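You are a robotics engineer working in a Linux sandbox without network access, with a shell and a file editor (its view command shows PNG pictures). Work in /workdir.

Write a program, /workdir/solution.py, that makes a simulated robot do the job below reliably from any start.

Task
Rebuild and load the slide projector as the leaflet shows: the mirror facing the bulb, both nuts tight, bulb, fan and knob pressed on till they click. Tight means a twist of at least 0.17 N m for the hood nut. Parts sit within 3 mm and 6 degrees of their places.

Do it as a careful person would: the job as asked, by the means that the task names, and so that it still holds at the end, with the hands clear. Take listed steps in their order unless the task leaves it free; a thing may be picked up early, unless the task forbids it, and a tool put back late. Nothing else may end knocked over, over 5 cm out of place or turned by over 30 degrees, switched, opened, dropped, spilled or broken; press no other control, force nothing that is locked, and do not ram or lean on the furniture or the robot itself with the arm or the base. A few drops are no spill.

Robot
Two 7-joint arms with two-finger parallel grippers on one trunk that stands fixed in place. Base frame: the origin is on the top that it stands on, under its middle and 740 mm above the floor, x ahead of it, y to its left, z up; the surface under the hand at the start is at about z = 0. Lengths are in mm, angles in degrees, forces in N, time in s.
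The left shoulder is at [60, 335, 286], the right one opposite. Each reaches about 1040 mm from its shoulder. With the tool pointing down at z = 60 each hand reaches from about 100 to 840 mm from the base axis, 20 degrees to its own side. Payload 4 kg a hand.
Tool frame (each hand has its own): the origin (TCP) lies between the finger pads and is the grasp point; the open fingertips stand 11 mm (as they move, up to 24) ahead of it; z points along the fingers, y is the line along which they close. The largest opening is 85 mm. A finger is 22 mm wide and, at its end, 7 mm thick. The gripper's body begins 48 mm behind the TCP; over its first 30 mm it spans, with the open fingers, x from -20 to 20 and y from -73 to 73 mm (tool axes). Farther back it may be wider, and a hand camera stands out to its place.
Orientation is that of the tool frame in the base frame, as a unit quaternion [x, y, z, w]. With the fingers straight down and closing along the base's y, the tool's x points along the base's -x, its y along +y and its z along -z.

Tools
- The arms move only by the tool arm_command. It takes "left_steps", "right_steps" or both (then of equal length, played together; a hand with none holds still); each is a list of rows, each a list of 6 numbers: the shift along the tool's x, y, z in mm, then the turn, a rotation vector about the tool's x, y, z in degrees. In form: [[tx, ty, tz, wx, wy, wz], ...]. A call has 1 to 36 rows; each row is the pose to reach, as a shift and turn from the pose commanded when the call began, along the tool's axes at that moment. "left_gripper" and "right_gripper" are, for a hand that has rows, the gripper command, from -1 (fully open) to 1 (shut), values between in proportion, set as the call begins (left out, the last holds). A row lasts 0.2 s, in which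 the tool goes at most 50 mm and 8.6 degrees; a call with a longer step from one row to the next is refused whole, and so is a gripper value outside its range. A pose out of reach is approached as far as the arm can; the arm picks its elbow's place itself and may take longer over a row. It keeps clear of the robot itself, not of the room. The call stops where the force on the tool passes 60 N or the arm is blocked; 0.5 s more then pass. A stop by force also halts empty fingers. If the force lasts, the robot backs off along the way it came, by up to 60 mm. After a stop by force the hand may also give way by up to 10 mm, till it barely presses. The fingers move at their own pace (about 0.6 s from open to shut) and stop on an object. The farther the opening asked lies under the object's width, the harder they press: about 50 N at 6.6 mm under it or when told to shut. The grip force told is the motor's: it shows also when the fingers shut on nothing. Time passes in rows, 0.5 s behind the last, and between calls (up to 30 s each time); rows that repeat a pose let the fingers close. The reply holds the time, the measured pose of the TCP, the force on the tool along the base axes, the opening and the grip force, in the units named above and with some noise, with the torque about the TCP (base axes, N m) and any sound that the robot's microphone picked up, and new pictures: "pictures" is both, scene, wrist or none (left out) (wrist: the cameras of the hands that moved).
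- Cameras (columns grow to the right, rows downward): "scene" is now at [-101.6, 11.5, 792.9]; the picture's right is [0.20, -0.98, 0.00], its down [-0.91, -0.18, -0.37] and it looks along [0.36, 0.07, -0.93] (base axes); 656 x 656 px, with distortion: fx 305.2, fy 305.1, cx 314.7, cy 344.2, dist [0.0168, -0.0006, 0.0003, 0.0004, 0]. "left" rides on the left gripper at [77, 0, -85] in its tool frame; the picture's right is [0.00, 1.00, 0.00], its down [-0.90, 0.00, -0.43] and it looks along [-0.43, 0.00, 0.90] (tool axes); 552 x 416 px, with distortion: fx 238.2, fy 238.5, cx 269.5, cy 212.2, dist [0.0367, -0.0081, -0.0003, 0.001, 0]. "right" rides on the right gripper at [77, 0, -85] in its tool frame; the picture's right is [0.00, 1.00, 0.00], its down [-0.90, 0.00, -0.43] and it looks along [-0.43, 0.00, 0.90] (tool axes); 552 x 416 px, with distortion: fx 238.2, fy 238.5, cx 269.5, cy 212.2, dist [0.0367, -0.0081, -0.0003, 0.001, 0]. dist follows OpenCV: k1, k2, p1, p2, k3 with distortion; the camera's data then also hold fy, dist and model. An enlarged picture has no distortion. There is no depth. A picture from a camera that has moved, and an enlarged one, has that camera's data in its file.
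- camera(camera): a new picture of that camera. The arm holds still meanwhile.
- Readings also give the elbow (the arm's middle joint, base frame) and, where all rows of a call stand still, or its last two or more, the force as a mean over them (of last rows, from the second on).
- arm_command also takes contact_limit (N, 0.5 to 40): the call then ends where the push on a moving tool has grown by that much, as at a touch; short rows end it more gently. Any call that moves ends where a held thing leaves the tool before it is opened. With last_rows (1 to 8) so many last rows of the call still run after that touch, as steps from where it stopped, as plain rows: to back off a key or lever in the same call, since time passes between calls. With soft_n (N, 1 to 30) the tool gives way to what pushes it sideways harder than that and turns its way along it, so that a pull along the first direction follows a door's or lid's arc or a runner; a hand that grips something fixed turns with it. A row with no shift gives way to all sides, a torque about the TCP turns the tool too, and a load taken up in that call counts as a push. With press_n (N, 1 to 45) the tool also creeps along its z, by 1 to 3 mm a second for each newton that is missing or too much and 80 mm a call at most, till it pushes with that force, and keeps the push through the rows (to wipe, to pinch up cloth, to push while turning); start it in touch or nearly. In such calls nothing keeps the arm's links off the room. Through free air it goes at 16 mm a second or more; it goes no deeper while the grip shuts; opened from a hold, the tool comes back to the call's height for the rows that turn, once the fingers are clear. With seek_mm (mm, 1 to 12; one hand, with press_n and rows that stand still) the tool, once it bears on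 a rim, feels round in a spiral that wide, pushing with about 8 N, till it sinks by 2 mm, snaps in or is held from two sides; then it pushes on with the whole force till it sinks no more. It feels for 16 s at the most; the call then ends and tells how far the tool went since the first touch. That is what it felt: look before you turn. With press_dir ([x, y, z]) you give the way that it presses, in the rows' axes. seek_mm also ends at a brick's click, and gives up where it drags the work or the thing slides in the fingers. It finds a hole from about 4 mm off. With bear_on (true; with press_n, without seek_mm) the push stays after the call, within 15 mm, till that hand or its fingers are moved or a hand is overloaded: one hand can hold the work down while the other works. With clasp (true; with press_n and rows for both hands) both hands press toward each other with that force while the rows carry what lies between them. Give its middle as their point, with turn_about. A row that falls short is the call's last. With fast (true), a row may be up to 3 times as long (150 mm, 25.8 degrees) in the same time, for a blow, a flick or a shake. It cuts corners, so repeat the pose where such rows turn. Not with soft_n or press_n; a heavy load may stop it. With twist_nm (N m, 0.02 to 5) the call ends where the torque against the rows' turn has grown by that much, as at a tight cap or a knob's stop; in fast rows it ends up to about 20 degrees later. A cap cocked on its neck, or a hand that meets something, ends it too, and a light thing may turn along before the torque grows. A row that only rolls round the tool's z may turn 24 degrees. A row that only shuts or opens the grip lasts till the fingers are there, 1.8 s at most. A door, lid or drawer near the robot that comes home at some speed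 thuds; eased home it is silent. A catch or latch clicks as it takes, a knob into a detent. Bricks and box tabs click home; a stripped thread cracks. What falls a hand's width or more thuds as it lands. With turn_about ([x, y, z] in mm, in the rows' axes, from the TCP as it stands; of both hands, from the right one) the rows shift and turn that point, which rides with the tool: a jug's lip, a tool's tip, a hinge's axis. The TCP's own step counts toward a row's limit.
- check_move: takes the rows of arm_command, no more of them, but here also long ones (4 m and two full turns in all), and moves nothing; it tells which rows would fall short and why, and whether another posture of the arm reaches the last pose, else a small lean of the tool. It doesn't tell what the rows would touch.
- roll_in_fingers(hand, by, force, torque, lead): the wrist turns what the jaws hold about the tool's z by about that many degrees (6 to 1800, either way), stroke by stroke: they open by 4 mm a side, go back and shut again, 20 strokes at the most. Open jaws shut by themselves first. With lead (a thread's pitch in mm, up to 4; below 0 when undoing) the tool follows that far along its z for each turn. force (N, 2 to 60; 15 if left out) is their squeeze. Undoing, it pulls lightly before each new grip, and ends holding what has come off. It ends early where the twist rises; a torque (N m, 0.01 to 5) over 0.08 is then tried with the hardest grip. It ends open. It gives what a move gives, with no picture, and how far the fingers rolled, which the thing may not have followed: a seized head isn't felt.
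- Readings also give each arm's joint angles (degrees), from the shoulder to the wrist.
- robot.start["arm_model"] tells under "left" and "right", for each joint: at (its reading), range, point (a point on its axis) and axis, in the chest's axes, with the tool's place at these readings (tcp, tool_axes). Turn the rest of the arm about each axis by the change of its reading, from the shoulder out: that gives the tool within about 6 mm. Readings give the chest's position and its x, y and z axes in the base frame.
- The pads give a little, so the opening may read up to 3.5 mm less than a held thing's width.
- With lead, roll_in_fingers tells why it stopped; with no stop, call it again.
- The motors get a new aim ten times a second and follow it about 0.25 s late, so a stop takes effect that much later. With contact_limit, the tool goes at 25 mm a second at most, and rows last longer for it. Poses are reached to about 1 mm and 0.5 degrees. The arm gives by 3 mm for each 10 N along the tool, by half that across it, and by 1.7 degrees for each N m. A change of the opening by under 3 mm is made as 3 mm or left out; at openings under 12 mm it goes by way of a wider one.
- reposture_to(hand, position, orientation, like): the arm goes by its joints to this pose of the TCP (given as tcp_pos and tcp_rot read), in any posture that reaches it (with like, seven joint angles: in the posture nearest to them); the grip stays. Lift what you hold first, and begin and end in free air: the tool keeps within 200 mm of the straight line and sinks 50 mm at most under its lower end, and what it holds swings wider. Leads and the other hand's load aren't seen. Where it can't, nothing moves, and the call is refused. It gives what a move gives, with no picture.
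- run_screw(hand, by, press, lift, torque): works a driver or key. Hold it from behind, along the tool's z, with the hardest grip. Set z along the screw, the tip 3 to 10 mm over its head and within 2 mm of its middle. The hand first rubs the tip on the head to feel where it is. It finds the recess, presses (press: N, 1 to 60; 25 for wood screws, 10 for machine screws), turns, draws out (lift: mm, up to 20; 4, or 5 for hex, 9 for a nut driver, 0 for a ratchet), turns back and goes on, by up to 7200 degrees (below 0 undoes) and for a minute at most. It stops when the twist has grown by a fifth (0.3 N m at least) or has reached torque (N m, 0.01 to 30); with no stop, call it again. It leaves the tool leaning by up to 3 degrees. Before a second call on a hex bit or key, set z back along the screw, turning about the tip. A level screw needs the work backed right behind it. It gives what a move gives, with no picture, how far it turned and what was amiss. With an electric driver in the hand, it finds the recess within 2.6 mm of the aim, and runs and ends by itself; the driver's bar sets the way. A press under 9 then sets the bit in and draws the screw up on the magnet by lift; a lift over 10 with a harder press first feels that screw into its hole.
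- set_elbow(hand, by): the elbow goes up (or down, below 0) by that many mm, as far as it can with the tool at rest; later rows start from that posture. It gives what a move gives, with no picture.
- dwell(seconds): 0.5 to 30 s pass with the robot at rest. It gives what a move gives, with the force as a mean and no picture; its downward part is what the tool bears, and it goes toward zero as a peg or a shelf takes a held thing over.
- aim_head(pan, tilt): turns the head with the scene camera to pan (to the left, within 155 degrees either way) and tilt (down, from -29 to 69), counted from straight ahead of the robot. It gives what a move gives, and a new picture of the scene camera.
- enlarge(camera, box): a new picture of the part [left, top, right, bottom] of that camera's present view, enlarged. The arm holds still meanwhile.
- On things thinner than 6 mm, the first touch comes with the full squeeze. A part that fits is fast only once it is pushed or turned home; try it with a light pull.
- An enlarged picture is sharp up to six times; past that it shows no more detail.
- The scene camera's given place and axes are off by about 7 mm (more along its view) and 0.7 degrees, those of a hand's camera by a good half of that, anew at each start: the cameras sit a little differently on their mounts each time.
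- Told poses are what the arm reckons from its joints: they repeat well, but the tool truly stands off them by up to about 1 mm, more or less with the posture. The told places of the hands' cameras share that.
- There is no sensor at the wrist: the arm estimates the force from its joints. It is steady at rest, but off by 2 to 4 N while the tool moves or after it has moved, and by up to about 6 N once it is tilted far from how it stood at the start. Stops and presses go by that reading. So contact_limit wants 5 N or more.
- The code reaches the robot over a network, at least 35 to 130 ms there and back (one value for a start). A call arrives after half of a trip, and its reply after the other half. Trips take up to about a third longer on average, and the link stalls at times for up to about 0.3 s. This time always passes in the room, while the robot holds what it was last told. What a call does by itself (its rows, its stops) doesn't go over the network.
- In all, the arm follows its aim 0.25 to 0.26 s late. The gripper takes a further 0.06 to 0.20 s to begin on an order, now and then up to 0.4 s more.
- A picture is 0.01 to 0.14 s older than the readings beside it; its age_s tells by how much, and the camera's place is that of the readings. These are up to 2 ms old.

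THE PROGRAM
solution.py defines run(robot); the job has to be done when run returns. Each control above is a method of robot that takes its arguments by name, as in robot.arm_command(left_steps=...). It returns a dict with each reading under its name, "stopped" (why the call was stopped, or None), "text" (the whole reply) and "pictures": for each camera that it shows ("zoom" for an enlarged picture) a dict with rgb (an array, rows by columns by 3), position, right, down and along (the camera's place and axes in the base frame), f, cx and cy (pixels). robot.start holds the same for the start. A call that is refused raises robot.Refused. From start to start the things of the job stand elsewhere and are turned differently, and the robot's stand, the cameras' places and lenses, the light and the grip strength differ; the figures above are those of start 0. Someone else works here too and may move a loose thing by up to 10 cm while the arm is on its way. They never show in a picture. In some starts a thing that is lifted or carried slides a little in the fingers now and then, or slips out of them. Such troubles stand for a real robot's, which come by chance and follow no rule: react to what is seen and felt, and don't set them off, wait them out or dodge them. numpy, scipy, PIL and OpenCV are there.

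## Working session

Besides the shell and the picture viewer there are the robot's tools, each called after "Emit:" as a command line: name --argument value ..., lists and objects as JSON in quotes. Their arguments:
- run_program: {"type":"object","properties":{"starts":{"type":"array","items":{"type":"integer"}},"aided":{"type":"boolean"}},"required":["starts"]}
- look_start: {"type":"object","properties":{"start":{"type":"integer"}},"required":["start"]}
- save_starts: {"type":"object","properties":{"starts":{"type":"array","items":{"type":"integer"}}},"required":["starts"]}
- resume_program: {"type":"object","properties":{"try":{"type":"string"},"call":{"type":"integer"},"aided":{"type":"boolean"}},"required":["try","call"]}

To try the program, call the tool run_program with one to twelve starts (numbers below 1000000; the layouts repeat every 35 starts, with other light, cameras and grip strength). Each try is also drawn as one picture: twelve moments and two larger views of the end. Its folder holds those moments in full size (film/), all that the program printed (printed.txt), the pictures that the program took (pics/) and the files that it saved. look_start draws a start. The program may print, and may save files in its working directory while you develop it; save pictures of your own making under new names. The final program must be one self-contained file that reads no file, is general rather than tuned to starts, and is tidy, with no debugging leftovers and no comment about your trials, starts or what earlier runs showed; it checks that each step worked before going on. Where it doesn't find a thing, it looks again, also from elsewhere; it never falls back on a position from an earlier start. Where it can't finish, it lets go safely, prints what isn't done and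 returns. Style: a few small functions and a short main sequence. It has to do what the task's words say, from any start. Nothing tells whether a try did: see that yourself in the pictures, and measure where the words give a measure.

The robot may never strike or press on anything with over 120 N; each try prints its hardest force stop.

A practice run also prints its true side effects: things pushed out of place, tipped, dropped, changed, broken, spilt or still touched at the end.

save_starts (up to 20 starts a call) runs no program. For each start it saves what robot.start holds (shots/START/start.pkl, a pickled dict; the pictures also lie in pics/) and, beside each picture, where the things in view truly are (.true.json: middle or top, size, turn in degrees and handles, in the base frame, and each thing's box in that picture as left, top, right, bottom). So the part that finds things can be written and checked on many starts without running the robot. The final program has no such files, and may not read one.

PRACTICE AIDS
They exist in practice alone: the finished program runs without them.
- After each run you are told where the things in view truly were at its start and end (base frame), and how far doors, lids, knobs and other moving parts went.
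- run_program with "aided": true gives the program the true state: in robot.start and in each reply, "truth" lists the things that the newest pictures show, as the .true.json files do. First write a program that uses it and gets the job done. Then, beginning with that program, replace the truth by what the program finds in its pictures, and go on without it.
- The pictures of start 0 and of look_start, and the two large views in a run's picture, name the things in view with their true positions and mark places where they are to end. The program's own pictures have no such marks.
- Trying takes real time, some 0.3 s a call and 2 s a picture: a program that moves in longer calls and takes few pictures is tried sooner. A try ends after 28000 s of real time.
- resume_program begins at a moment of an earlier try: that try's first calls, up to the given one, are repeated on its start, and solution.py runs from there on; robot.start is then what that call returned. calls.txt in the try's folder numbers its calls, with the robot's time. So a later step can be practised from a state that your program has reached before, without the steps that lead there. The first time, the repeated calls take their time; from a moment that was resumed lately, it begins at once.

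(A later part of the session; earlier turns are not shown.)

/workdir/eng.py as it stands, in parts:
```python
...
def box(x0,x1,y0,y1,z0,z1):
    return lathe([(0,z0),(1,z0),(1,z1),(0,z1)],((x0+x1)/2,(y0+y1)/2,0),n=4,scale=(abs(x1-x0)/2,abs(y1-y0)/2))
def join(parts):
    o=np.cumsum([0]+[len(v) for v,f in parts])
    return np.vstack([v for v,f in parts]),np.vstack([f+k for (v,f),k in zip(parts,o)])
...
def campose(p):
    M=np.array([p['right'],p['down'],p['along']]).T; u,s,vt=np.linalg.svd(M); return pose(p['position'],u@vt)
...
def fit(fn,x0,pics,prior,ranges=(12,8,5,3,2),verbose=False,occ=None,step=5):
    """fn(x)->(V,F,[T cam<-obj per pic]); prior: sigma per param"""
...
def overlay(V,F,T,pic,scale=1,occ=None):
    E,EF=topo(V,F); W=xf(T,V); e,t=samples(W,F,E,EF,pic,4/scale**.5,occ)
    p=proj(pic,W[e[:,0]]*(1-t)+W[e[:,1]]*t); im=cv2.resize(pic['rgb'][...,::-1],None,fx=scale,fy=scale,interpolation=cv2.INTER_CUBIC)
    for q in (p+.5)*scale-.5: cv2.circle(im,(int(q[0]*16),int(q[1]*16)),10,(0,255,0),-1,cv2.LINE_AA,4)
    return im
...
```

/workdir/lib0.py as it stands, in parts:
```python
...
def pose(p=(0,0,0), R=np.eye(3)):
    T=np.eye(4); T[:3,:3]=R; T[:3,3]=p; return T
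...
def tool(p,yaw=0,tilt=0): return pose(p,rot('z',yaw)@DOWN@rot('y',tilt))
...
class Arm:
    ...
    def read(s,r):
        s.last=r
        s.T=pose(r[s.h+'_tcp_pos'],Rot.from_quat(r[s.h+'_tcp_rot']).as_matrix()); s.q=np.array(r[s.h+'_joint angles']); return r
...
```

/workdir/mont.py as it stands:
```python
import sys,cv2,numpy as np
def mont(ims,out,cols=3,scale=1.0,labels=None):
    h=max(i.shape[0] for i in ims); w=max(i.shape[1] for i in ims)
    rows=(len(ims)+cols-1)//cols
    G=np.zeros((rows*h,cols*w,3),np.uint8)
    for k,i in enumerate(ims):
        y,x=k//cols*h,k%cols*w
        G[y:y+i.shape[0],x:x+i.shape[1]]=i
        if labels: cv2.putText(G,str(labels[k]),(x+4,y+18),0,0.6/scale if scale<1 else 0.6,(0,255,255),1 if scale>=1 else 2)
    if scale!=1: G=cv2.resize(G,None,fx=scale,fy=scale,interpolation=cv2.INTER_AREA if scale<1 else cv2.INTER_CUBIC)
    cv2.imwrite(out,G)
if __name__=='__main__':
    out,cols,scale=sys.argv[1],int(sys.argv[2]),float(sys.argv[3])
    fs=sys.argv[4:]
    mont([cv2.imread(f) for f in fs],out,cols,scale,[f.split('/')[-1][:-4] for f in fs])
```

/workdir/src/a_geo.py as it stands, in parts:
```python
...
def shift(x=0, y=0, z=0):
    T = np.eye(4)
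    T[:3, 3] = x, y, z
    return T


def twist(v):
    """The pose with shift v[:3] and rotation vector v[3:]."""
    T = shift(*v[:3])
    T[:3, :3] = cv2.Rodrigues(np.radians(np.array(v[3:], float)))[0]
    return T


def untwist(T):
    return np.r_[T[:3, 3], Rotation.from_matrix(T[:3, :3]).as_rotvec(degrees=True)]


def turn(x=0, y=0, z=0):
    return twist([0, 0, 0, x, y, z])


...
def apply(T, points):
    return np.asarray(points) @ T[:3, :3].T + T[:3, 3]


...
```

```bash
cd /workdir; cat > src/b_shapes.py <<'E'


# ---------------------------------------------------------------- shapes

class Shape:
    """Painted quads, with the edges between them and the normals on both sides of each edge."""

    def __init__(self, quads, normals, paints, edges, sides, marked):
        self.quads, self.normals, self.paints = quads, normals, paints
        self.edges, self.sides, self.marked = edges, sides, marked

    def __add__(self, other):
        return Shape(*map(np.concatenate, zip(vars(self).values(), vars(other).values())))

    def moved(self, T):
        R = T[:3, :3].T
        return Shape(apply(T, self.quads), self.normals @ R, self.paints, apply(T, self.edges), self.sides @ R, self.marked)

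    def scatter(self, count=None, gap=None):
        """Points spread over the surface, with their normals and paints."""
        a, b, c, d = self.quads.transpose(1, 0, 2)
        area = np.cumsum(norm(np.cross(c - a, d - b), axis=1) / 2)
        count = count or int(area[-1] / gap ** 2)
        face = np.searchsorted(area, (np.arange(count) + .5) / count * area[-1])
        u, v = (np.arange(count) * [[.7548777], [.5698403]] % 1)[..., None]
        points = (a[face] * (1 - u) + b[face] * u) * (1 - v) + (d[face] * (1 - u) + c[face] * u) * v
        return points, self.normals[face], self.paints[face]


def union(shapes):
    shapes = list(shapes)
    return sum(shapes[1:], shapes[0])


def skin(rings, paints):
    """The surface over a stack of rings of points, with one paint or one for each band."""
    rings = np.array(rings, float)
    ahead = np.roll(rings, -1, 1)
    quads = np.stack([rings[:-1], ahead[:-1], ahead[1:], rings[1:]], 2)
    N = np.cross(quads[:, :, 2] - quads[:, :, 0], quads[:, :, 3] - quads[:, :, 1])
    N /= norm(N, axis=2, keepdims=True)
    paints = np.broadcast_to(np.array(paints.split())[:, None], N.shape[:2])
    edges = np.r_[np.stack([rings[:-1], rings[1:]], 2), np.stack([rings, ahead], 2)]
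    sides = np.r_[np.stack([np.roll(N, 1, 1), N], 2), np.stack([np.r_[N[:1], N], np.r_[N, N[-1:]]], 2)]
    marked = (sides[:, :, 0] * sides[:, :, 1]).sum(2) < .8
    marked[len(N):] |= np.r_[paints, [[''] * N.shape[1]]] != np.r_[[[''] * N.shape[1]], paints]
    real = norm(edges[:, :, 0] - edges[:, :, 1], axis=2) > 1e-3
    return Shape(quads.reshape(-1, 4, 3), N.reshape(-1, 3), paints.ravel(), edges[real], sides[real], marked[real])


def lathe(profile, paints, n=32):
    """A body of revolution about z; the profile of (radius, height) runs up the outside."""
    a = np.linspace(0, 2 * np.pi, n, endpoint=False)
    return skin([np.c_[r * np.cos(a), r * np.sin(a), z + 0 * a] for r, z in profile], paints)


def slab(x, y, profile, paints):
    """Like lathe, for a rectangle of half sizes x and y; the profile gives (inset, height)."""
    corners = np.array([[1, 1], [-1, 1], [-1, -1], [1, -1]])
    return skin([np.c_[corners * np.maximum([x - inset, y - inset], 0) * (inset < 99), [z] * 4] for inset, z in profile], paints)


def block(x0, x1, y0, y1, z0, z1, paint):
    return slab((x1 - x0) / 2, (y1 - y0) / 2, [(99, z0), (0, z0), (0, z1), (99, z1)], paint).moved(shift((x0 + x1) / 2, (y0 + y1) / 2))


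def ridge(x0, x1, y0, y1, z0, z1, bevels, paint):
    """A block without a bottom, whose top is bevelled at its (x0, x1, y0, y1) sides."""
    foot = np.array([x0, x1, y0, y1], float)
    top = foot + np.multiply(bevels, [1, -1, 1, -1])
    levels = (foot, z0), (foot, z1 - 1.6 * max(bevels)), (top, z1), (np.repeat([x0 + x1, y0 + y1], 2) / 2, z1)
    return skin([np.c_[r[[1, 0, 0, 1]], r[[3, 3, 2, 2]], [z] * 4] for r, z in levels], paint)


def twice(shape):
    return shape + shape.moved(turn(z=180))


def tray(length, width, height, slots, gap, paint):
    """Side walls and the dividers between slots, for a rack or the magazine."""
    ends = np.r_[-length, np.repeat(slots, 2) + np.tile([-gap, gap], len(slots)), length].reshape(-1, 2)
    dividers = union(ridge(a, b, 3 - width, width - 3, 0, height, (2, 2, 0, 0), paint) for a, b in ends)
    return dividers + twice(ridge(-length, length, width - 3, width, 0, height, (0, 0, 1.8, 0), paint))


def plate(thickness, size, window, paints):
    """A square frame round a pane, standing across x; paints are for back pane, frame and front pane."""
    back, frame, front = paints.split()
    t, rim = thickness / 2, size / 2 - window / 2
    profile = [(99, -t), (rim, -t), (0, -t), (0, t), (rim, t), (99, t)]
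    return slab(size / 2, size / 2, profile, f'{back} {frame} {frame} {frame} {front}').moved(turn(y=90))


ALONG_X = turn(y=90)
AXIS = 40
FAN_SHAFT, SOCKET, KNOB_SHAFT, FRAME = (-116, AXIS), (-49, AXIS), (99, -55), (-36, -56)
STUDS = (-135, 74), (15, 3)
OPTIC_SLOTS = -77, -21, 3, 27
SLIDE_SLOTS = np.arange(-45, 46, 18)

SHAFT = lathe([(8, 40), (8, 44), (3, 44), (3, 54), (2, 55), (0, 55)], 'grey grey steel steel steel', 20)
POSTS = twice(ridge(-6.43, 6.43, 23.5, 26.57, 40, 60, (0, 0, 1.2, 0), 'steel')
              + ridge(3.35, 6.43, 19.5, 23.5, 40, 60, (1.2, 0, 0, 0), 'steel')
              + ridge(-6.43, -3.35, 19.5, 23.5, 40, 60, (0, 1.2, 0, 0), 'steel'))
BASE = slab(150, 95, [(0, 0), (0, 38.5), (1.5, 40), (99, 40)], 'beige')
FITTINGS = union([
    SHAFT.moved(shift(*FAN_SHAFT)), SHAFT.moved(shift(*KNOB_SHAFT)),
    lathe([(11, 40), (11, 48), (6.25, 48), (6.25, 40), (0, 40)], 'white white any any').moved(shift(*SOCKET)),
    *(POSTS.moved(shift(x, AXIS)) for x in OPTIC_SLOTS),
    *(lathe([(2.8, 40), (2.8, 114), (2, 115), (0, 115)], 'steel', 16).moved(shift(*stud)) for stud in STUDS),
    block(49, 55, 10, 22, 40, 94, 'grey'), block(49, 55, 58, 70, 40, 94, 'grey'),
    block(49, 55, 22, 58, 79, 94, 'grey'), block(49, 55, 22, 58, 40, 51, 'grey'),
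    lathe([(20.45, 73.1), (25.2, 73.1), (25.2, 109.2), (20.45, 109.2), (20.45, 73.1)], 'grey').moved(shift(0, AXIS, 65) @ ALONG_X),
    slab(59.8, 33.2, [(0, 40), (0, 48), (2.5, 48), (4, 46.5), (4, 40)], 'grey').moved(shift(*FRAME))])

FAN = lathe([(0, 0), (22, 0), (22, 3), (8, 3), (8, 31), (7, 32), (0, 32)], 'orange') + union(
    block(8, 21.5, -.7, .7, 3, 15, 'orange').moved(turn(z=45 * i)) for i in range(8))
BULB = lathe([(0, 0), (4, 0), (6, 2), (6, 14), (9, 18), (9, 42), (7, 46), (0, 46)], 'steel steel steel white white white white')
KNOB = lathe([(0, 0), (14, 0), (14, 16.5), (12.5, 18), (10, 18), (0, 18)], 'black black black black gloss')
NUT = lathe([(3.3, 0), (7, 0), (7, 4), (12.3, 4), (12.3, 14), (3.3, 14), (3.3, 0)], 'brass brass brass brass brass any')
LENS = lathe([(0, -35), (18.5, -35), (20, -33.5), (20, 9), (23.45, 9), (23.45, 34), (22.45, 35), (17.8, 35), (0, 35)],
             'steel steel steel black black black black any').moved(ALONG_X)
HOOD = union([
    block(-94.75, 94.75, -47.1, 47.1, 59, 62, 'grey'), block(-94.75, -91.75, -44.1, 44.1, 0, 59, 'grey'),
    block(-94.75, 94.75, 44.1, 47.1, 0, 59, 'grey'), block(-94.75, 94.75, -47.1, -44.1, 0, 59, 'grey'),
    slab(30, 12, [(0, 62), (0, 80), (99, 80)], 'any white'),
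    *(slab(1.75, 8.4, [(0, 80.05), (99, 80.05)], 'black').moved(shift(6.75 * i - 23.6)) for i in range(8)),
    *(lathe([(3.8, 62.05), (0, 62.05)], 'black', 16).moved(shift(*hole)) for hole in ((-81.5, 34), (68.5, -37)))])
MAGAZINE = tray(55, 28.55, 25.7, SLIDE_SLOTS, 1.9, 'pale') + union(
    slab(1.9, 25.5, [(0, 21), (99, 21)], 'black').moved(shift(x)) for x in SLIDE_SLOTS)
E
cat > src/c_vision.py <<'E'


# ---------------------------------------------------------------- pictures

class Picture:
    """An enlarged picture of a hand camera, with the pose of the tool that carried it."""

    def __init__(self, data, arm):
        self.arm, self.f, self.centre = arm, data['f'], np.array([data['cx'], data['cy']])
        self.rgb = cv2.GaussianBlur(data['rgb'].astype(np.float32), (0, 0), .8)
        axes = np.eye(4)
        axes[:3, :3] = Rotation.from_matrix(np.transpose([data['right'], data['down'], data['along']])).as_matrix()
        self.tool = at(arm.pose[:3, 3], axes @ inv(CAMERA))

    @property
    def view(self):
        """From the base frame to the camera's."""
        return inv(self.tool @ self.arm.eye)

    def pixels(self, points):
        return points[..., :2] / np.maximum(points[..., 2:], 1) * self.f + self.centre

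    def inside(self, pixels):
        height, width = self.rgb.shape[:2]
        return (pixels[..., 0] > 2) & (pixels[..., 1] > 2) & (pixels[..., 0] < width - 3) & (pixels[..., 1] < height - 3)


def hidden(points, shape):
    """Which points the shape hides from a camera at the origin."""
    depth = (shape.normals * shape.quads[:, 0]).sum(1)
    quads, normals, depth = shape.quads[depth < 0], shape.normals[depth < 0], depth[depth < 0]
    behind = (1 - depth / np.minimum(points @ normals.T, -1e-9)) * norm(points, axis=1)[:, None] > .4
    for i in range(4):
        behind &= points @ np.cross(quads[:, i], quads[:, i - 3]).T <= 1e-7
    return behind.any(1)


def outline(picture, shape, T, cover=None):
    """Points on the edges of shape that show when it is at T in the camera's frame, and the normals there."""
    seen = shape.moved(T)
    front = (seen.sides * seen.edges[:, :1]).sum(2) < 0
    shows = (front[:, 0] != front[:, 1]) | (front[:, 0] & shape.marked)
    edges = seen.edges[shows & (seen.edges[:, :, 2].min(1) > 20)]
    ends = picture.pixels(edges)
    run = ends[:, 1] - ends[:, 0]
    length = np.r_[0, np.cumsum(norm(run, axis=1))]
    marks = np.arange(2, length[-1], 5)
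    edge = np.searchsorted(length, marks) - 1
    share = ((marks - length[edge]) / np.diff(length)[edge])[:, None]
    points = edges[edge, 0] * (1 - share) + edges[edge, 1] * share
    keep = np.flatnonzero(picture.inside(picture.pixels(points)))
    keep = keep[~hidden(points[keep], seen if cover is None else seen + cover)]
    run = run[edge[keep]]
    return apply(inv(T), points[keep]), run[:, ::-1] * [1, -1] / norm(run, axis=1, keepdims=True)


def nearest_edges(picture, pixels, across, reach):
    """How far across from each pixel the picture has an edge, and how clear that edge is."""
    steps = np.arange(-reach - 1.5, reach + 1.6, .5)
    line = pixels[:, None] + across[:, None] * steps[:, None]
    along = across[:, None, ::-1] * [1.5, -1.5]
    colours = sum(cv2.remap(picture.rgb, (line + k * along).astype(np.float32), None, cv2.INTER_LINEAR,
                            borderMode=cv2.BORDER_REPLICATE) for k in (-1, 0, 1)) / 3
    slope = norm(colours[:, 4:] - colours[:, :-4], axis=2)
    before, here, after = slope[:, :-2], slope[:, 1:-1], slope[:, 2:]
    merit = (here > before) * (here >= after) * np.sqrt(here) * np.exp(-(steps[3:-3] / reach) ** 2)
    best = np.arange(len(pixels)), merit.argmax(1)
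    offset = steps[3:-3][best[1]] + .25 * (before - after)[best] / np.minimum((before - 2 * here + after)[best], -1e-6)
    return offset, np.clip((here[best] - 5) / 12, 0, 1) * (merit[best] > 0)


def align(shape, pictures, place, spread, reaches, covers=None):
    """Fit the edges of shape to the pictures.

    place(x, picture) is the shape's pose in the camera's frame, for parameters x that lie within about
    spread of zero. reaches are the distances in mm to look for edges, round by round. Gives x, its
    covariance and the share of the outline that was found.
    """
    x, prior = np.zeros(len(spread)), np.diag(1. / np.square(spread))
    for reach in reaches:
        rows = []
        for picture, cover in zip(pictures, covers or itertools.repeat(None)):
            points, across = outline(picture, shape, place(x, picture), cover)
            if len(points):
                seen = apply(place(x, picture), points)
                pixels = picture.pixels(seen)
                span = np.clip(reach * picture.f / np.median(seen[:, 2]), 2, 30)
                slopes = [((picture.pixels(apply(place(x + step, picture), points)) - pixels) * across).sum(1) * 1e3
                          for step in np.eye(len(x)) * 1e-3]
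                rows.append(np.c_[(*slopes, *nearest_edges(picture, pixels, across, span), [span] * len(points))])
        if not rows:
            return x, inv(prior), 0
        rows = np.vstack(rows)
        J, (offset, clear, span), step = rows[:, :-3], rows[:, -3:].T, 0 * x
        for k in range(8):
            weight = clear / (1 + ((offset - J @ step) / (span * (.25 + .5 ** (k + 1)))) ** 2) ** 2 / 4
            certainty = J.T @ (J * weight[:, None]) + prior
            step = np.linalg.solve(certainty, J.T @ (weight * offset) - prior @ x)
        x = x + step
    return x, inv(certainty), np.mean(clear * (abs(offset - J @ step) < span / 2))
E
cat > devv.py <<'E'
import pickle,sys,time,glob
sys.path.insert(0,'/workdir')
np=__import__('numpy'); np.set_printoptions(suppress=True,precision=2,linewidth=200)
for f in sorted(glob.glob('/workdir/src/[a-c]_*.py')): exec(compile(open(f).read(),f,'exec'))
from mont import mont
CAMERA = shift(77, 0, -85) @ turn(y=-25.55) @ turn(z=90)
class FakeArm:
    def __init__(s,h): s.hand=h; s.eye=CAMERA.copy()
def load(s):
    V,tr=pickle.load(open(f'/workdir/runs/01{0 if s<2 else 1}_start{s}/views.pkl','rb'))
    arms={h:FakeArm(h) for h in ('left','right')}; P=[]; truth={}
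    for v in V:
        for t in v[5] or []: truth[(t['name'],tuple(t['centre']))]=t
        if v[1]=='scene': continue
        A=arms[v[1]]; A.pose=v[2]; p=Picture(v[4],A); p.name=v[0]; p.raw=v[4]; P.append(p)
    for t in tr['start']: truth[(t['name'],tuple(t['centre']))]=t
    return arms,P,list(truth.values())
def draw(p,items,scale=1):
    im=cv2.resize(p.raw['rgb'][...,::-1],None,fx=scale,fy=scale,interpolation=cv2.INTER_CUBIC)
    for shape,T in items:
        pts,_=outline(p,shape,p.view@T)
        for q in (p.pixels(apply(p.view@T,pts))+.5)*scale-.5: cv2.circle(im,(int(q[0]*16),int(q[1]*16)),8,(0,255,0),-1,cv2.LINE_AA,4)
    return im
E
cat > t1.py <<'E'
from devv import *
print(CAMERA)
out={}
rng=np.random.default_rng(0)
for s in range(12):
    arms,P,truth=load(s); b=[t for t in truth if t['name']=='projector body'][0]
    B0=shift(*b['centre'][:2])@turn(z=b['yaw'])
    for h,A in arms.items():
        t0=time.time(); ps=[p for p in P if p.arm is A and p.name=='body']
        B=B0@twist([*rng.normal(0,5,2),0,0,0,rng.normal(0,2)])
        for shape,reaches in ((BASE+FITTINGS,(20,14,10,7,5,3)),(FITTINGS,(3,2,1.5,1.2,1.2))):
            place=lambda x,p: inv(p.tool@A.eye@twist(x[:6]))@B@twist([*x[6:9],0,0,x[9]])
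            x,C,q=align(shape,ps,place,[3,3,10,.5,.5,.5,10,10,1,3],reaches)
            A.eye=A.eye@twist(x[:6]); B=B@twist([*x[6:9],0,0,x[9]])
        res=np.array([align(FITTINGS,[p],lambda x,p:p.view@B@twist([*x,0,0,0,0]),[1,1],(1.2,1.2))[0] for p in ps])
        print(s,h,len(ps),untwist(inv(CAMERA)@A.eye),(B[:3,3]-B0[:3,3]),untwist(inv(B0)@B)[5].round(2),round(q,2),np.sqrt(np.diag(C))[[0,1,2,8]],res.std(0),round(time.time()-t0,1))
        out[s,h]=A.eye,B
pickle.dump(out,open('calib.pkl','wb'))
E
python3 t1.py
```

```text
[[  0.    -0.9   -0.43  77.  ]
 [  1.     0.     0.     0.  ]
 [  0.    -0.43   0.9  -85.  ]
 [  0.     0.     0.     1.  ]]
0 left 6 [-0.51  2.21 -6.09 -0.11  0.16 -0.03] [-1.05 -0.64  0.06] 0.8 0.75 [0.46 0.38 0.29 0.21] [0.11 0.09] 0.9
0 right 6 [ 0.    0.06  2.71 -0.06  0.08 -0.25] [-1.16 -0.61 -0.22] 0.2 0.74 [0.38 0.33 0.31 0.2 ] [0.15 0.08] 0.9
1 left 6 [ 0.48  0.34 -1.45 -0.56  0.3  -0.31] [ 0.36 -1.43 -0.41] 0.66 0.61 [0.52 0.45 0.36 0.24] [0.21 0.11] 0.9
1 right 6 [-1.89  2.49  2.81  0.09 -0.18  0.5 ] [-0.52 -0.95 -0.17] 0.21 0.77 [0.36 0.34 0.29 0.2 ] [0.17 0.08] 0.9
2 left 6 [ 1.12 -1.42  0.02  0.03  0.66 -0.53] [ 0.53 -0.92 -0.53] 0.88 0.74 [0.43 0.39 0.3  0.21] [0.08 0.08] 0.8
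2 right 6 [-3.23 -0.58 -5.87  0.04  0.23 -0.15] [ 0.23 -0.77 -0.53] 0.44 0.7 [0.43 0.41 0.33 0.22] [0.07 0.13] 0.8
3 left 5 [ 0.03  4.59 -2.29 -0.39  0.07  0.46] [ 0.3   0.6  -0.39] -0.72 0.6 [0.5  0.5  0.42 0.36] [0.06 0.08] 0.7
3 right 6 [-1.99 -0.04  2.8  -0.17  0.27  0.53] [-0.27  0.67 -0.69] -0.4 0.71 [0.39 0.38 0.29 0.2 ] [0.07 0.16] 0.9
4 left 6 [ 0.63  1.51  3.66 -0.28  0.37  0.38] [-1.2  -0.06 -0.44] -0.05 0.7 [0.38 0.35 0.3  0.21] [0.04 0.06] 0.9
4 right 6 [-0.39 -1.45 13.21  0.17 -0.34  0.62] [ 0.24  0.45 -0.15] -0.54 0.72 [0.35 0.33 0.29 0.21] [0.16 0.14] 0.9
5 left 6 [ 1.61  1.48 -3.78 -0.01  0.47  0.02] [-0.48  0.44 -0.34] 0.31 0.74 [0.41 0.37 0.3  0.21] [0.09 0.12] 0.8
5 right 6 [ 2.52  1.51 -2.6  -0.1  -0.55  0.4 ] [-0.42  0.62 -0.59] -0.52 0.74 [0.39 0.37 0.31 0.22] [0.13 0.13] 0.8
6 left 6 [ 3.28 -2.53 -0.97  0.15  0.25 -1.07] [-1.82 -0.59 -0.25] 1.66 0.69 [0.47 0.42 0.32 0.22] [0.29 0.12] 0.9
6 right 6 [ 2.27 -1.47  5.11  0.03  0.1  -0.15] [-0.44 -0.29 -0.69] 0.7 0.73 [0.39 0.37 0.3  0.21] [0.09 0.17] 0.9
7 left 5 [-0.52  0.52  3.36 -0.38  0.59 -0.45] [ 0.94 -1.04 -1.32] 0.78 0.7 [0.48 0.46 0.38 0.32] [0.09 0.11] 0.7
7 right 6 [-0.75 -2.03  0.91 -0.01  0.17  0.19] [-0.73 -1.68 -1.07] 0.05 0.72 [0.39 0.38 0.32 0.22] [0.14 0.1 ] 0.8
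8 left 6 [-2.06  3.18 -3.71  0.64  0.06 -0.88] [ 0.54 -1.19 -1.13] 0.7 0.65 [0.49 0.45 0.37 0.24] [0.12 0.16] 0.8
8 right 5 [-6.13  1.    2.35 -0.42  0.39 -0.04] [ 0.43 -1.13 -0.71] -0.15 0.7 [0.43 0.42 0.36 0.24] [0.3  0.49] 0.7
9 left 6 [-2.54  5.12 -9.07 -0.35  0.14 -0.29] [-1.28 -0.91 -0.49] 0.24 0.67 [0.45 0.41 0.33 0.23] [0.2  0.11] 0.8
9 right 6 [-2.38  2.39  4.3  -0.1  -0.35  0.41] [-0.81  0.25  0.18] -0.45 0.69 [0.39 0.37 0.32 0.22] [0.08 0.11] 0.8
10 left 6 [ 0.27  0.57 -3.58 -0.09  0.24 -0.57] [ 0.58 -1.5  -0.31] 0.71 0.64 [0.48 0.44 0.35 0.24] [0.07 0.11] 0.8
10 right 6 [-0.36 -0.52 -2.38 -0.04  0.23 -0.23] [ 0.14 -0.98 -0.5 ] -0.01 0.71 [0.4  0.39 0.32 0.22] [0.09 0.13] 0.8
11 left 5 [ 4.84  4.57 -9.97  0.02  0.33 -0.24] [0.93 0.07 0.11] 0.36 0.68 [0.47 0.52 0.37 0.34] [0.05 0.05] 0.6
11 right 6 [-5.94 -0.43  2.89 -0.18  0.75 -0.26] [ 1.11  0.75 -0.9 ] 0.26 0.65 [0.51 0.44 0.36 0.25] [0.42 0.38] 0.8
```

```bash
cd /workdir; cat > t2.py <<'E'
from devv import *
cal=pickle.load(open('calib.pkl','rb'))
def ortho(p,z=0,x0=-100,x1=760,y0=-680,y1=860,k=1.0):
    X,Y=np.meshgrid(np.arange(x1,x0,-k),np.arange(y1,y0,-k),indexing='ij')
    c=apply(p.view,np.stack([X,Y,X*0+z],-1)); px=p.pixels(c).astype(np.float32)
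    return cv2.remap(p.raw['rgb'],px,None,cv2.INTER_LINEAR),p.inside(px)*(c[...,2]>0)*1./(1+np.hypot(X-inv(p.view)[0,3],Y-inv(p.view)[1,3]))
ims=[]
for s in (1,3,6,8):
    arms,P,truth=load(s)
    for h in arms: arms[h].eye=cal[s,h][0]
    O=[ortho(p,k=1.7) for p in P if p.name=='survey']; b=np.argmax([w for o,w in O],0)
    im=np.take_along_axis(np.array([o for o,w in O]),b[None,...,None],0)[0][...,::-1].copy()
    for x in range(0,701,100): cv2.line(im,(0,int((760-x)/1.7)),(8,int((760-x)/1.7)),(0,255,255))
    for y in range(-600,801,100): cv2.line(im,(int((860-y)/1.7),0),(int((860-y)/1.7),8 if y else 20),(0,255,255))
    ims.append(im)
mont(ims,'tmp/m.png',2,1)
E
python3 t2.py
```

```text
(no output)
```

View /workdir/tmp/m.png

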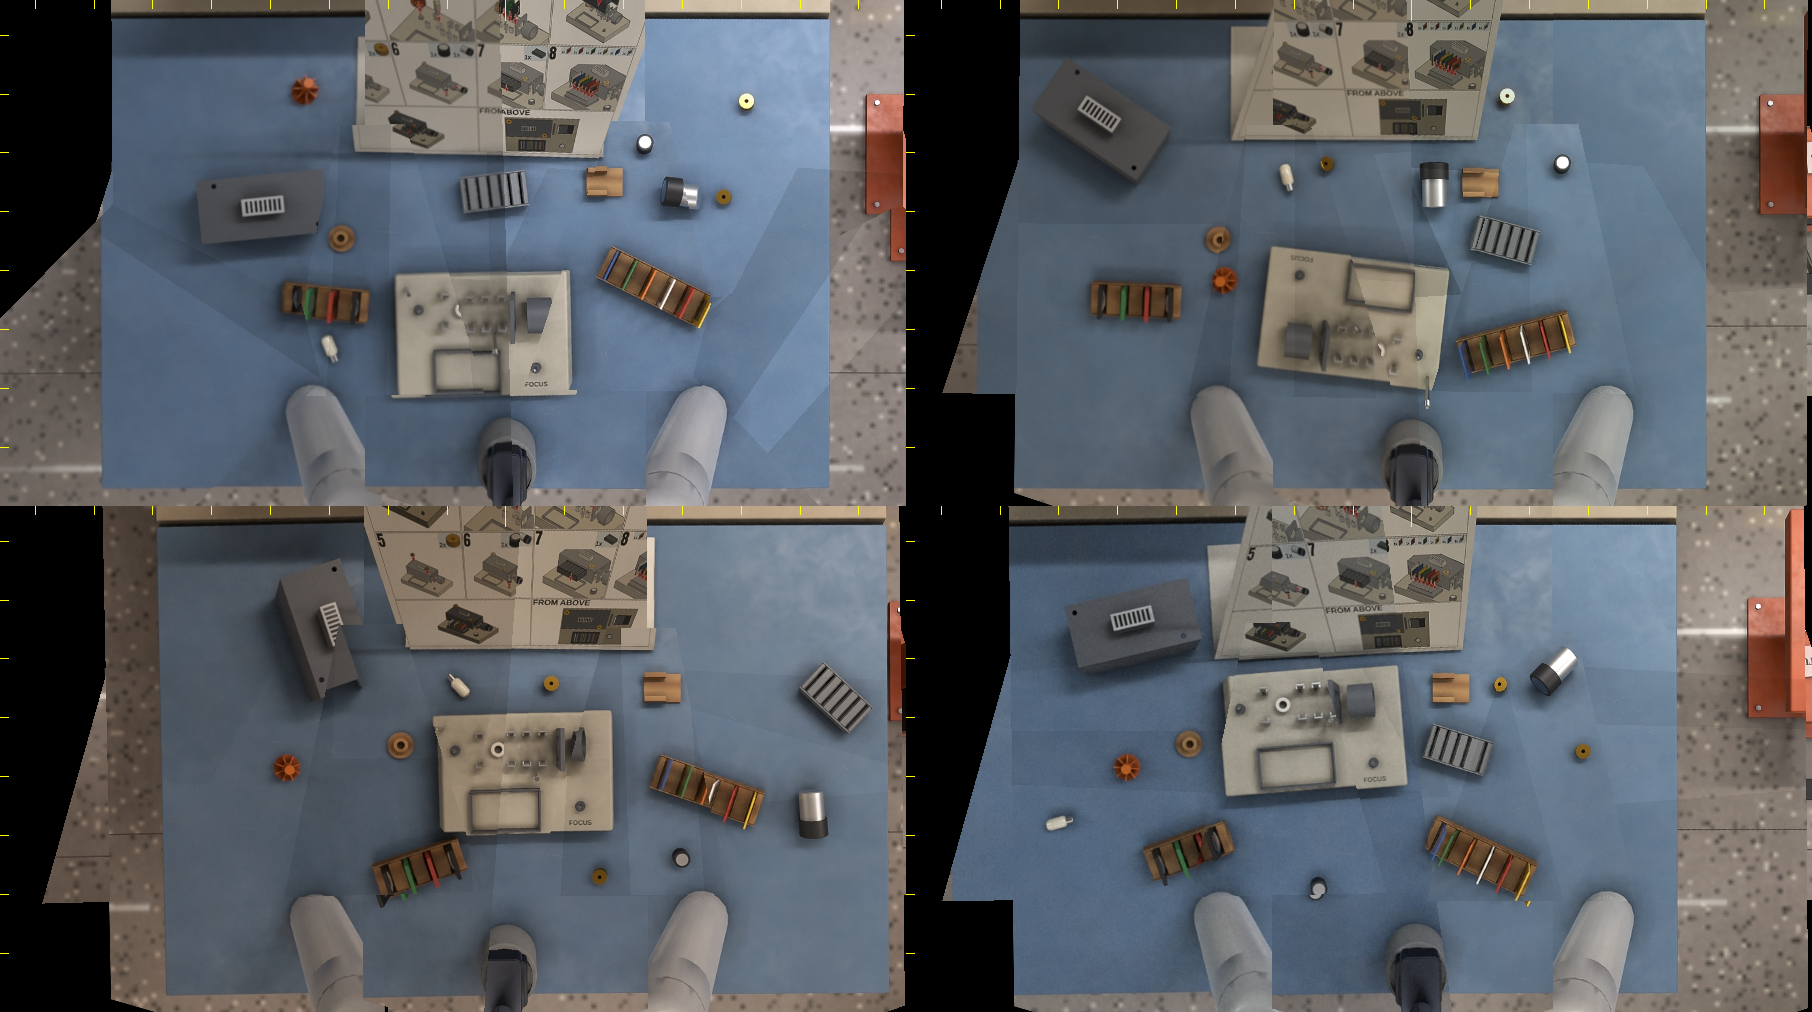

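```bash
cd /workdir; cat > t3.py <<'E'
from devv import *
from eng import campose
from scipy.optimize import least_squares
for s,px in ((0,[(123,205),(502,203),(158,452),(488,452)]),(1,[(816-656,217),(1172-656,223),(841-656,451),(1152-656,456)])):
    V,_=pickle.load(open(f'runs/010_start{s}/views.pkl','rb')); p=[v[4] for v in V if v[0]=='leaflet'][0]; C=inv(campose(p))
    def res(x):
        T=shift(x[0],x[1])@turn(z=x[2]); w,d,h=x[3:]
        c=apply(C@T,[(d,w,h),(d,-w,h),(0,w,0),(0,-w,0)]); return (c[:,:2]/c[:,2:]*p['f']+[p['cx'],p['cy']]-px).ravel()
    r=least_squares(res,[510,50,0,210,150,250]); print(r.x,abs(r.fun).max())
cal=pickle.load(open('calib.pkl','rb'))
arms,P,truth=load(3)
for h in arms: arms[h].eye=cal[3,h][0]
ims=[]
for c in ((355,330,10),(450,-117,10),(0,0,30),(60,335,30)):
    o=[]
    for p in P:
        u=p.pixels(apply(p.view,c))
        if p.inside(u): o.append(cv2.resize(cv2.getRectSubPix(p.raw['rgb'],(100,100),tuple(u))[...,::-1],None,fx=3,fy=3,interpolation=cv2.INTER_CUBIC))
    ims+=(o*6)[:6]
mont(ims,'tmp/m.png',6)
E
python3 t3.py
```

```text
[515.32  84.79   0.32 214.66 152.7  265.63] 0.568711741087327
[500.23  61.16  -1.38 213.34 155.99 261.8 ] 0.5625426873941706
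```

View /workdir/tmp/m.png

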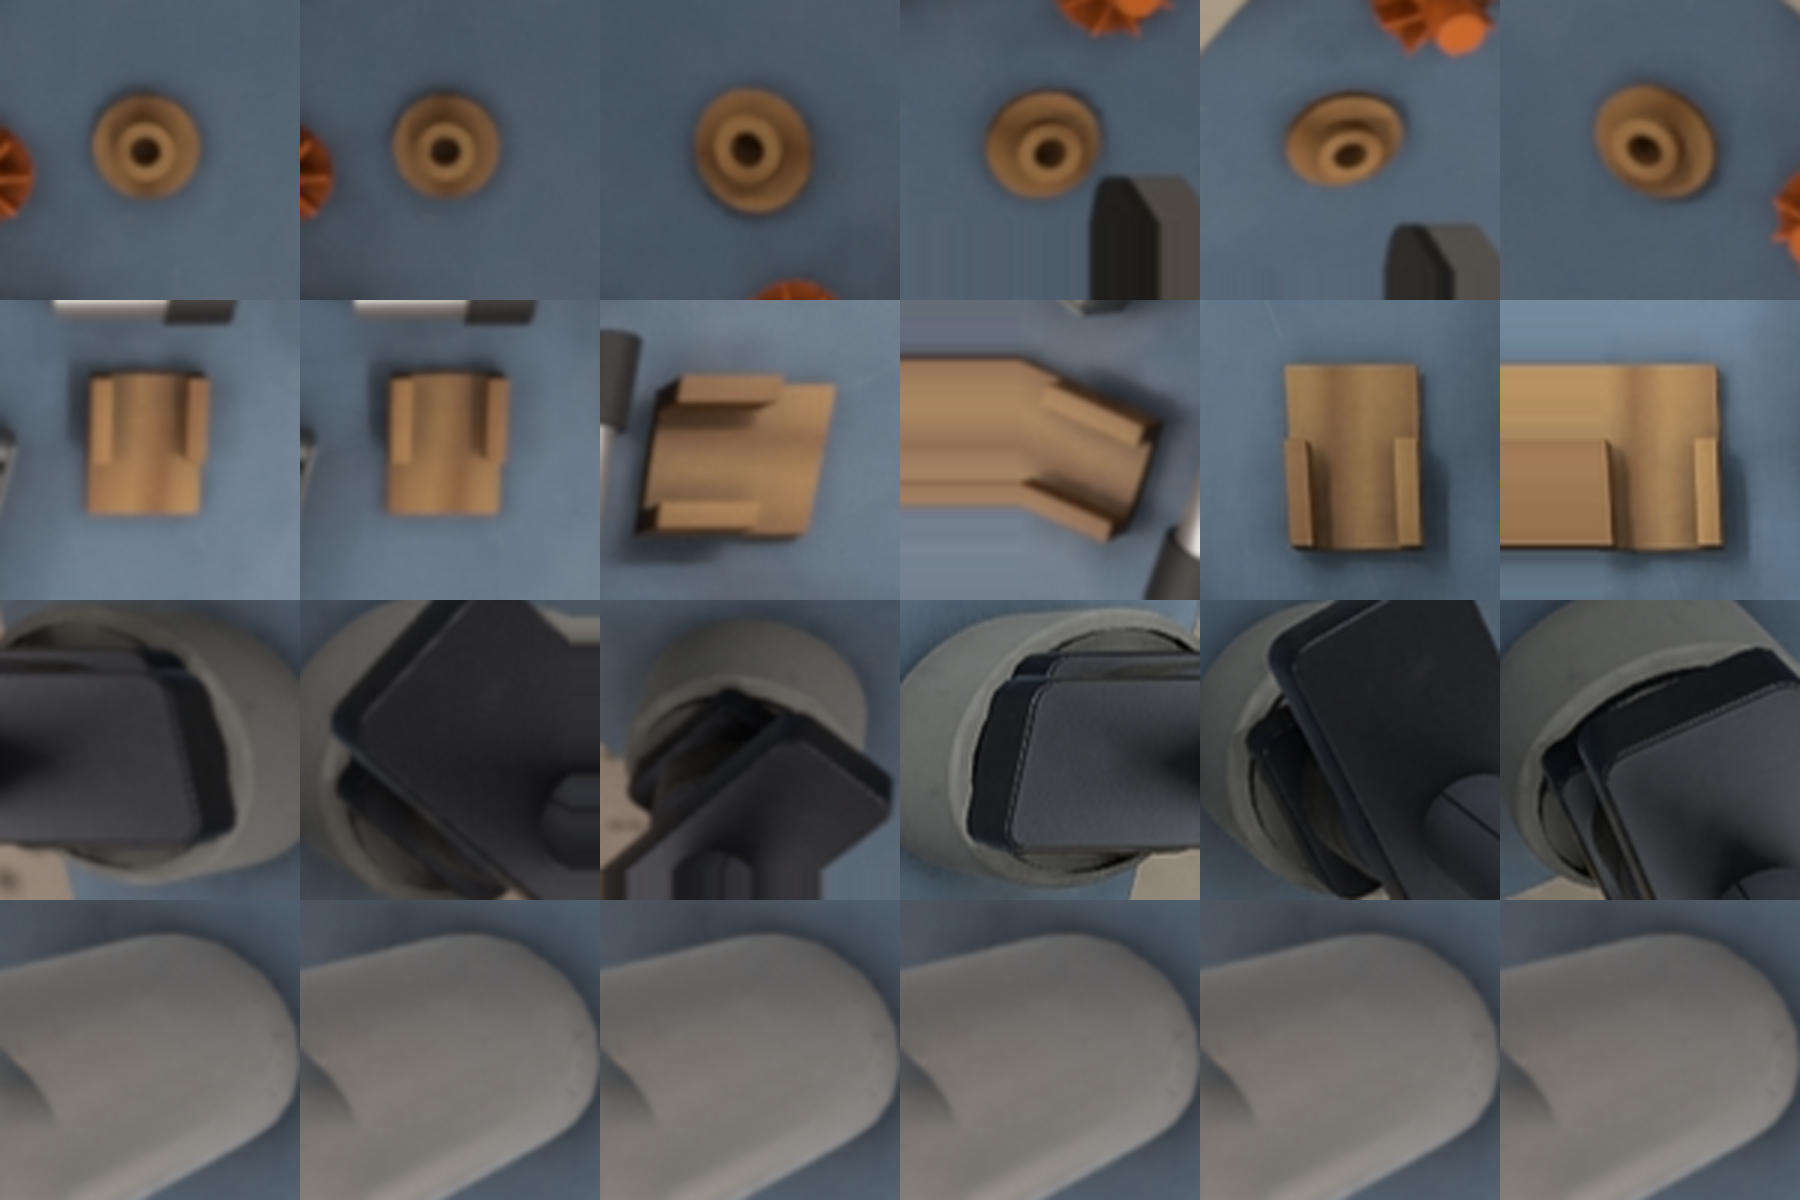

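```bash
cd /workdir; cat > t4.py <<'E'
from devv import *
import eng
cal=pickle.load(open('calib.pkl','rb'))
arms,P,truth=load(3)
for h in arms: arms[h].eye=cal[3,h][0]
def pf(f,pp,D,h):
    K=list(D); ps=[p for p in P if p.inside(p.pixels(apply(p.view,[*pp[:2],10]))) and p.arm.hand==h]
    def fn(x):
        V,F=f(type('g',(),dict(zip(K,x[3:])))); return V,F,[p.view@shift(x[0],x[1],-.4)@turn(z=x[2]) for p in ps]
    x,sd=eng.fit(fn,np.r_[pp,list(D.values())],[p.raw for p in ps],[4,4,2]+[3]*len(K),ranges=(6,5,4,3,3,2,2),step=3)
    print(x[:3],{k:round(float(v),1) for k,v in zip(K,x[3:])}); V,F,Ts=fn(x); o=[]
    for T,p in list(zip(Ts,ps))[:6]:
        u=p.pixels(apply(T,[0,0,10])); o.append(cv2.getRectSubPix(eng.overlay(V,F,T,p.raw,3),(300,300),tuple(u*3)))
    return (o*3)[:6]
o=pf(lambda g:eng.lathe([(g.R,0),(g.R,g.h),(g.r,g.h),(g.r,g.H),(g.i,g.H),(g.i,g.h)]),[353,330,0],dict(R=22,h=4,r=11,H=16,i=6.5),'left')
o+=pf(lambda g:eng.join([eng.box(-g.L,g.L,-g.W,g.W,0,g.h),eng.box(-g.L,g.e,g.w,g.W,g.h,g.H),eng.box(-g.L,g.e,-g.W,-g.w,g.h,g.H)]),[450,-117,-90],dict(L=30,W=24,h=5,e=5,w=16,H=20),'right')
mont(o,'tmp/m.png',6,.8)
E
python3 t4.py; python3 - <<'E'
import pickle,sys
sys.path.insert(0,'/workdir')
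from mont import mont
V=pickle.load(open('/workdir/runs/006_start4/views.pkl','rb'))+pickle.load(open('/workdir/views2.pkl','rb'))
print([(i,v[0]) for i,v in enumerate(V)])
o=[]
for n,k in (('slides',3),('optics',4),('mag',1),('nut',2),('bulb',1),('knob',1)): o+=[v[4]['rgb'][...,::-1] for v in V if v[0]==n][:k]
mont(o,'/workdir/tmp/m2.png',4,.8)
E
```

```text
[355.57 329.42   0.05] {'R': 21.9, 'h': 5.4, 'r': 11.8, 'H': 13.7, 'i': 5.8}
[ 449.62 -115.55  -90.09] {'L': 30.7, 'W': 23.7, 'h': 4.3, 'e': 4.8, 'w': 15.8, 'H': 14.3}
[(0, 'body'), (1, 'body'), (2, 'body'), (3, 'body'), (4, 'body'), (5, 'detail'), (6, 'detail'), (7, 'detail'), (8, 'slides'), (9, 'slides'), (10, 'mag'), (11, 'mag'), (12, 'mag'), (13, 'mag'), (14, 'lens'), (15, 'lens'), (16, 'lens'), (17, 'lens'), (18, 'lens'), (19, 'survey'), (20, 'bodyL'), (21, 'bodyL'), (22, 'bodyL'), (23, 'bodyL'), (24, 'bodyL'), (25, 'bodyL'), (26, 'optics'), (27, 'optics'), (28, 'optics'), (29, 'optics'), (30, 'optics'), (31, 'hood'), (32, 'hood'), (33, 'hood'), (34, 'hood'), (35, 'hood'), (36, 'hood'), (37, 'fan'), (38, 'fan'), (39, 'bulb'), (40, 'bulb'), (41, 'bulb'), (42, 'bulb'), (43, 'bulb'), (44, 'bulb'), (45, 'nut'), (46, 'nut'), (47, 'nut'), (48, 'knob'), (49, 'knob'), (50, 'knob'), (51, 'knob'), (52, 'cradle'), (53, 'cradle'), (54, 'cradle'), (55, 'cradle'), (56, 'leaflet'), (57, 'own'), (58, 'own'), (59, 'own'), (60, 'own'), (61, 'own'), (62, 'grip'), (63, 'grip'), (64, 'grip'), (65, 'grip'), (66, 'grip'), (67, 'grip'), (68, 'grip'), (69, 'grip')]
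```

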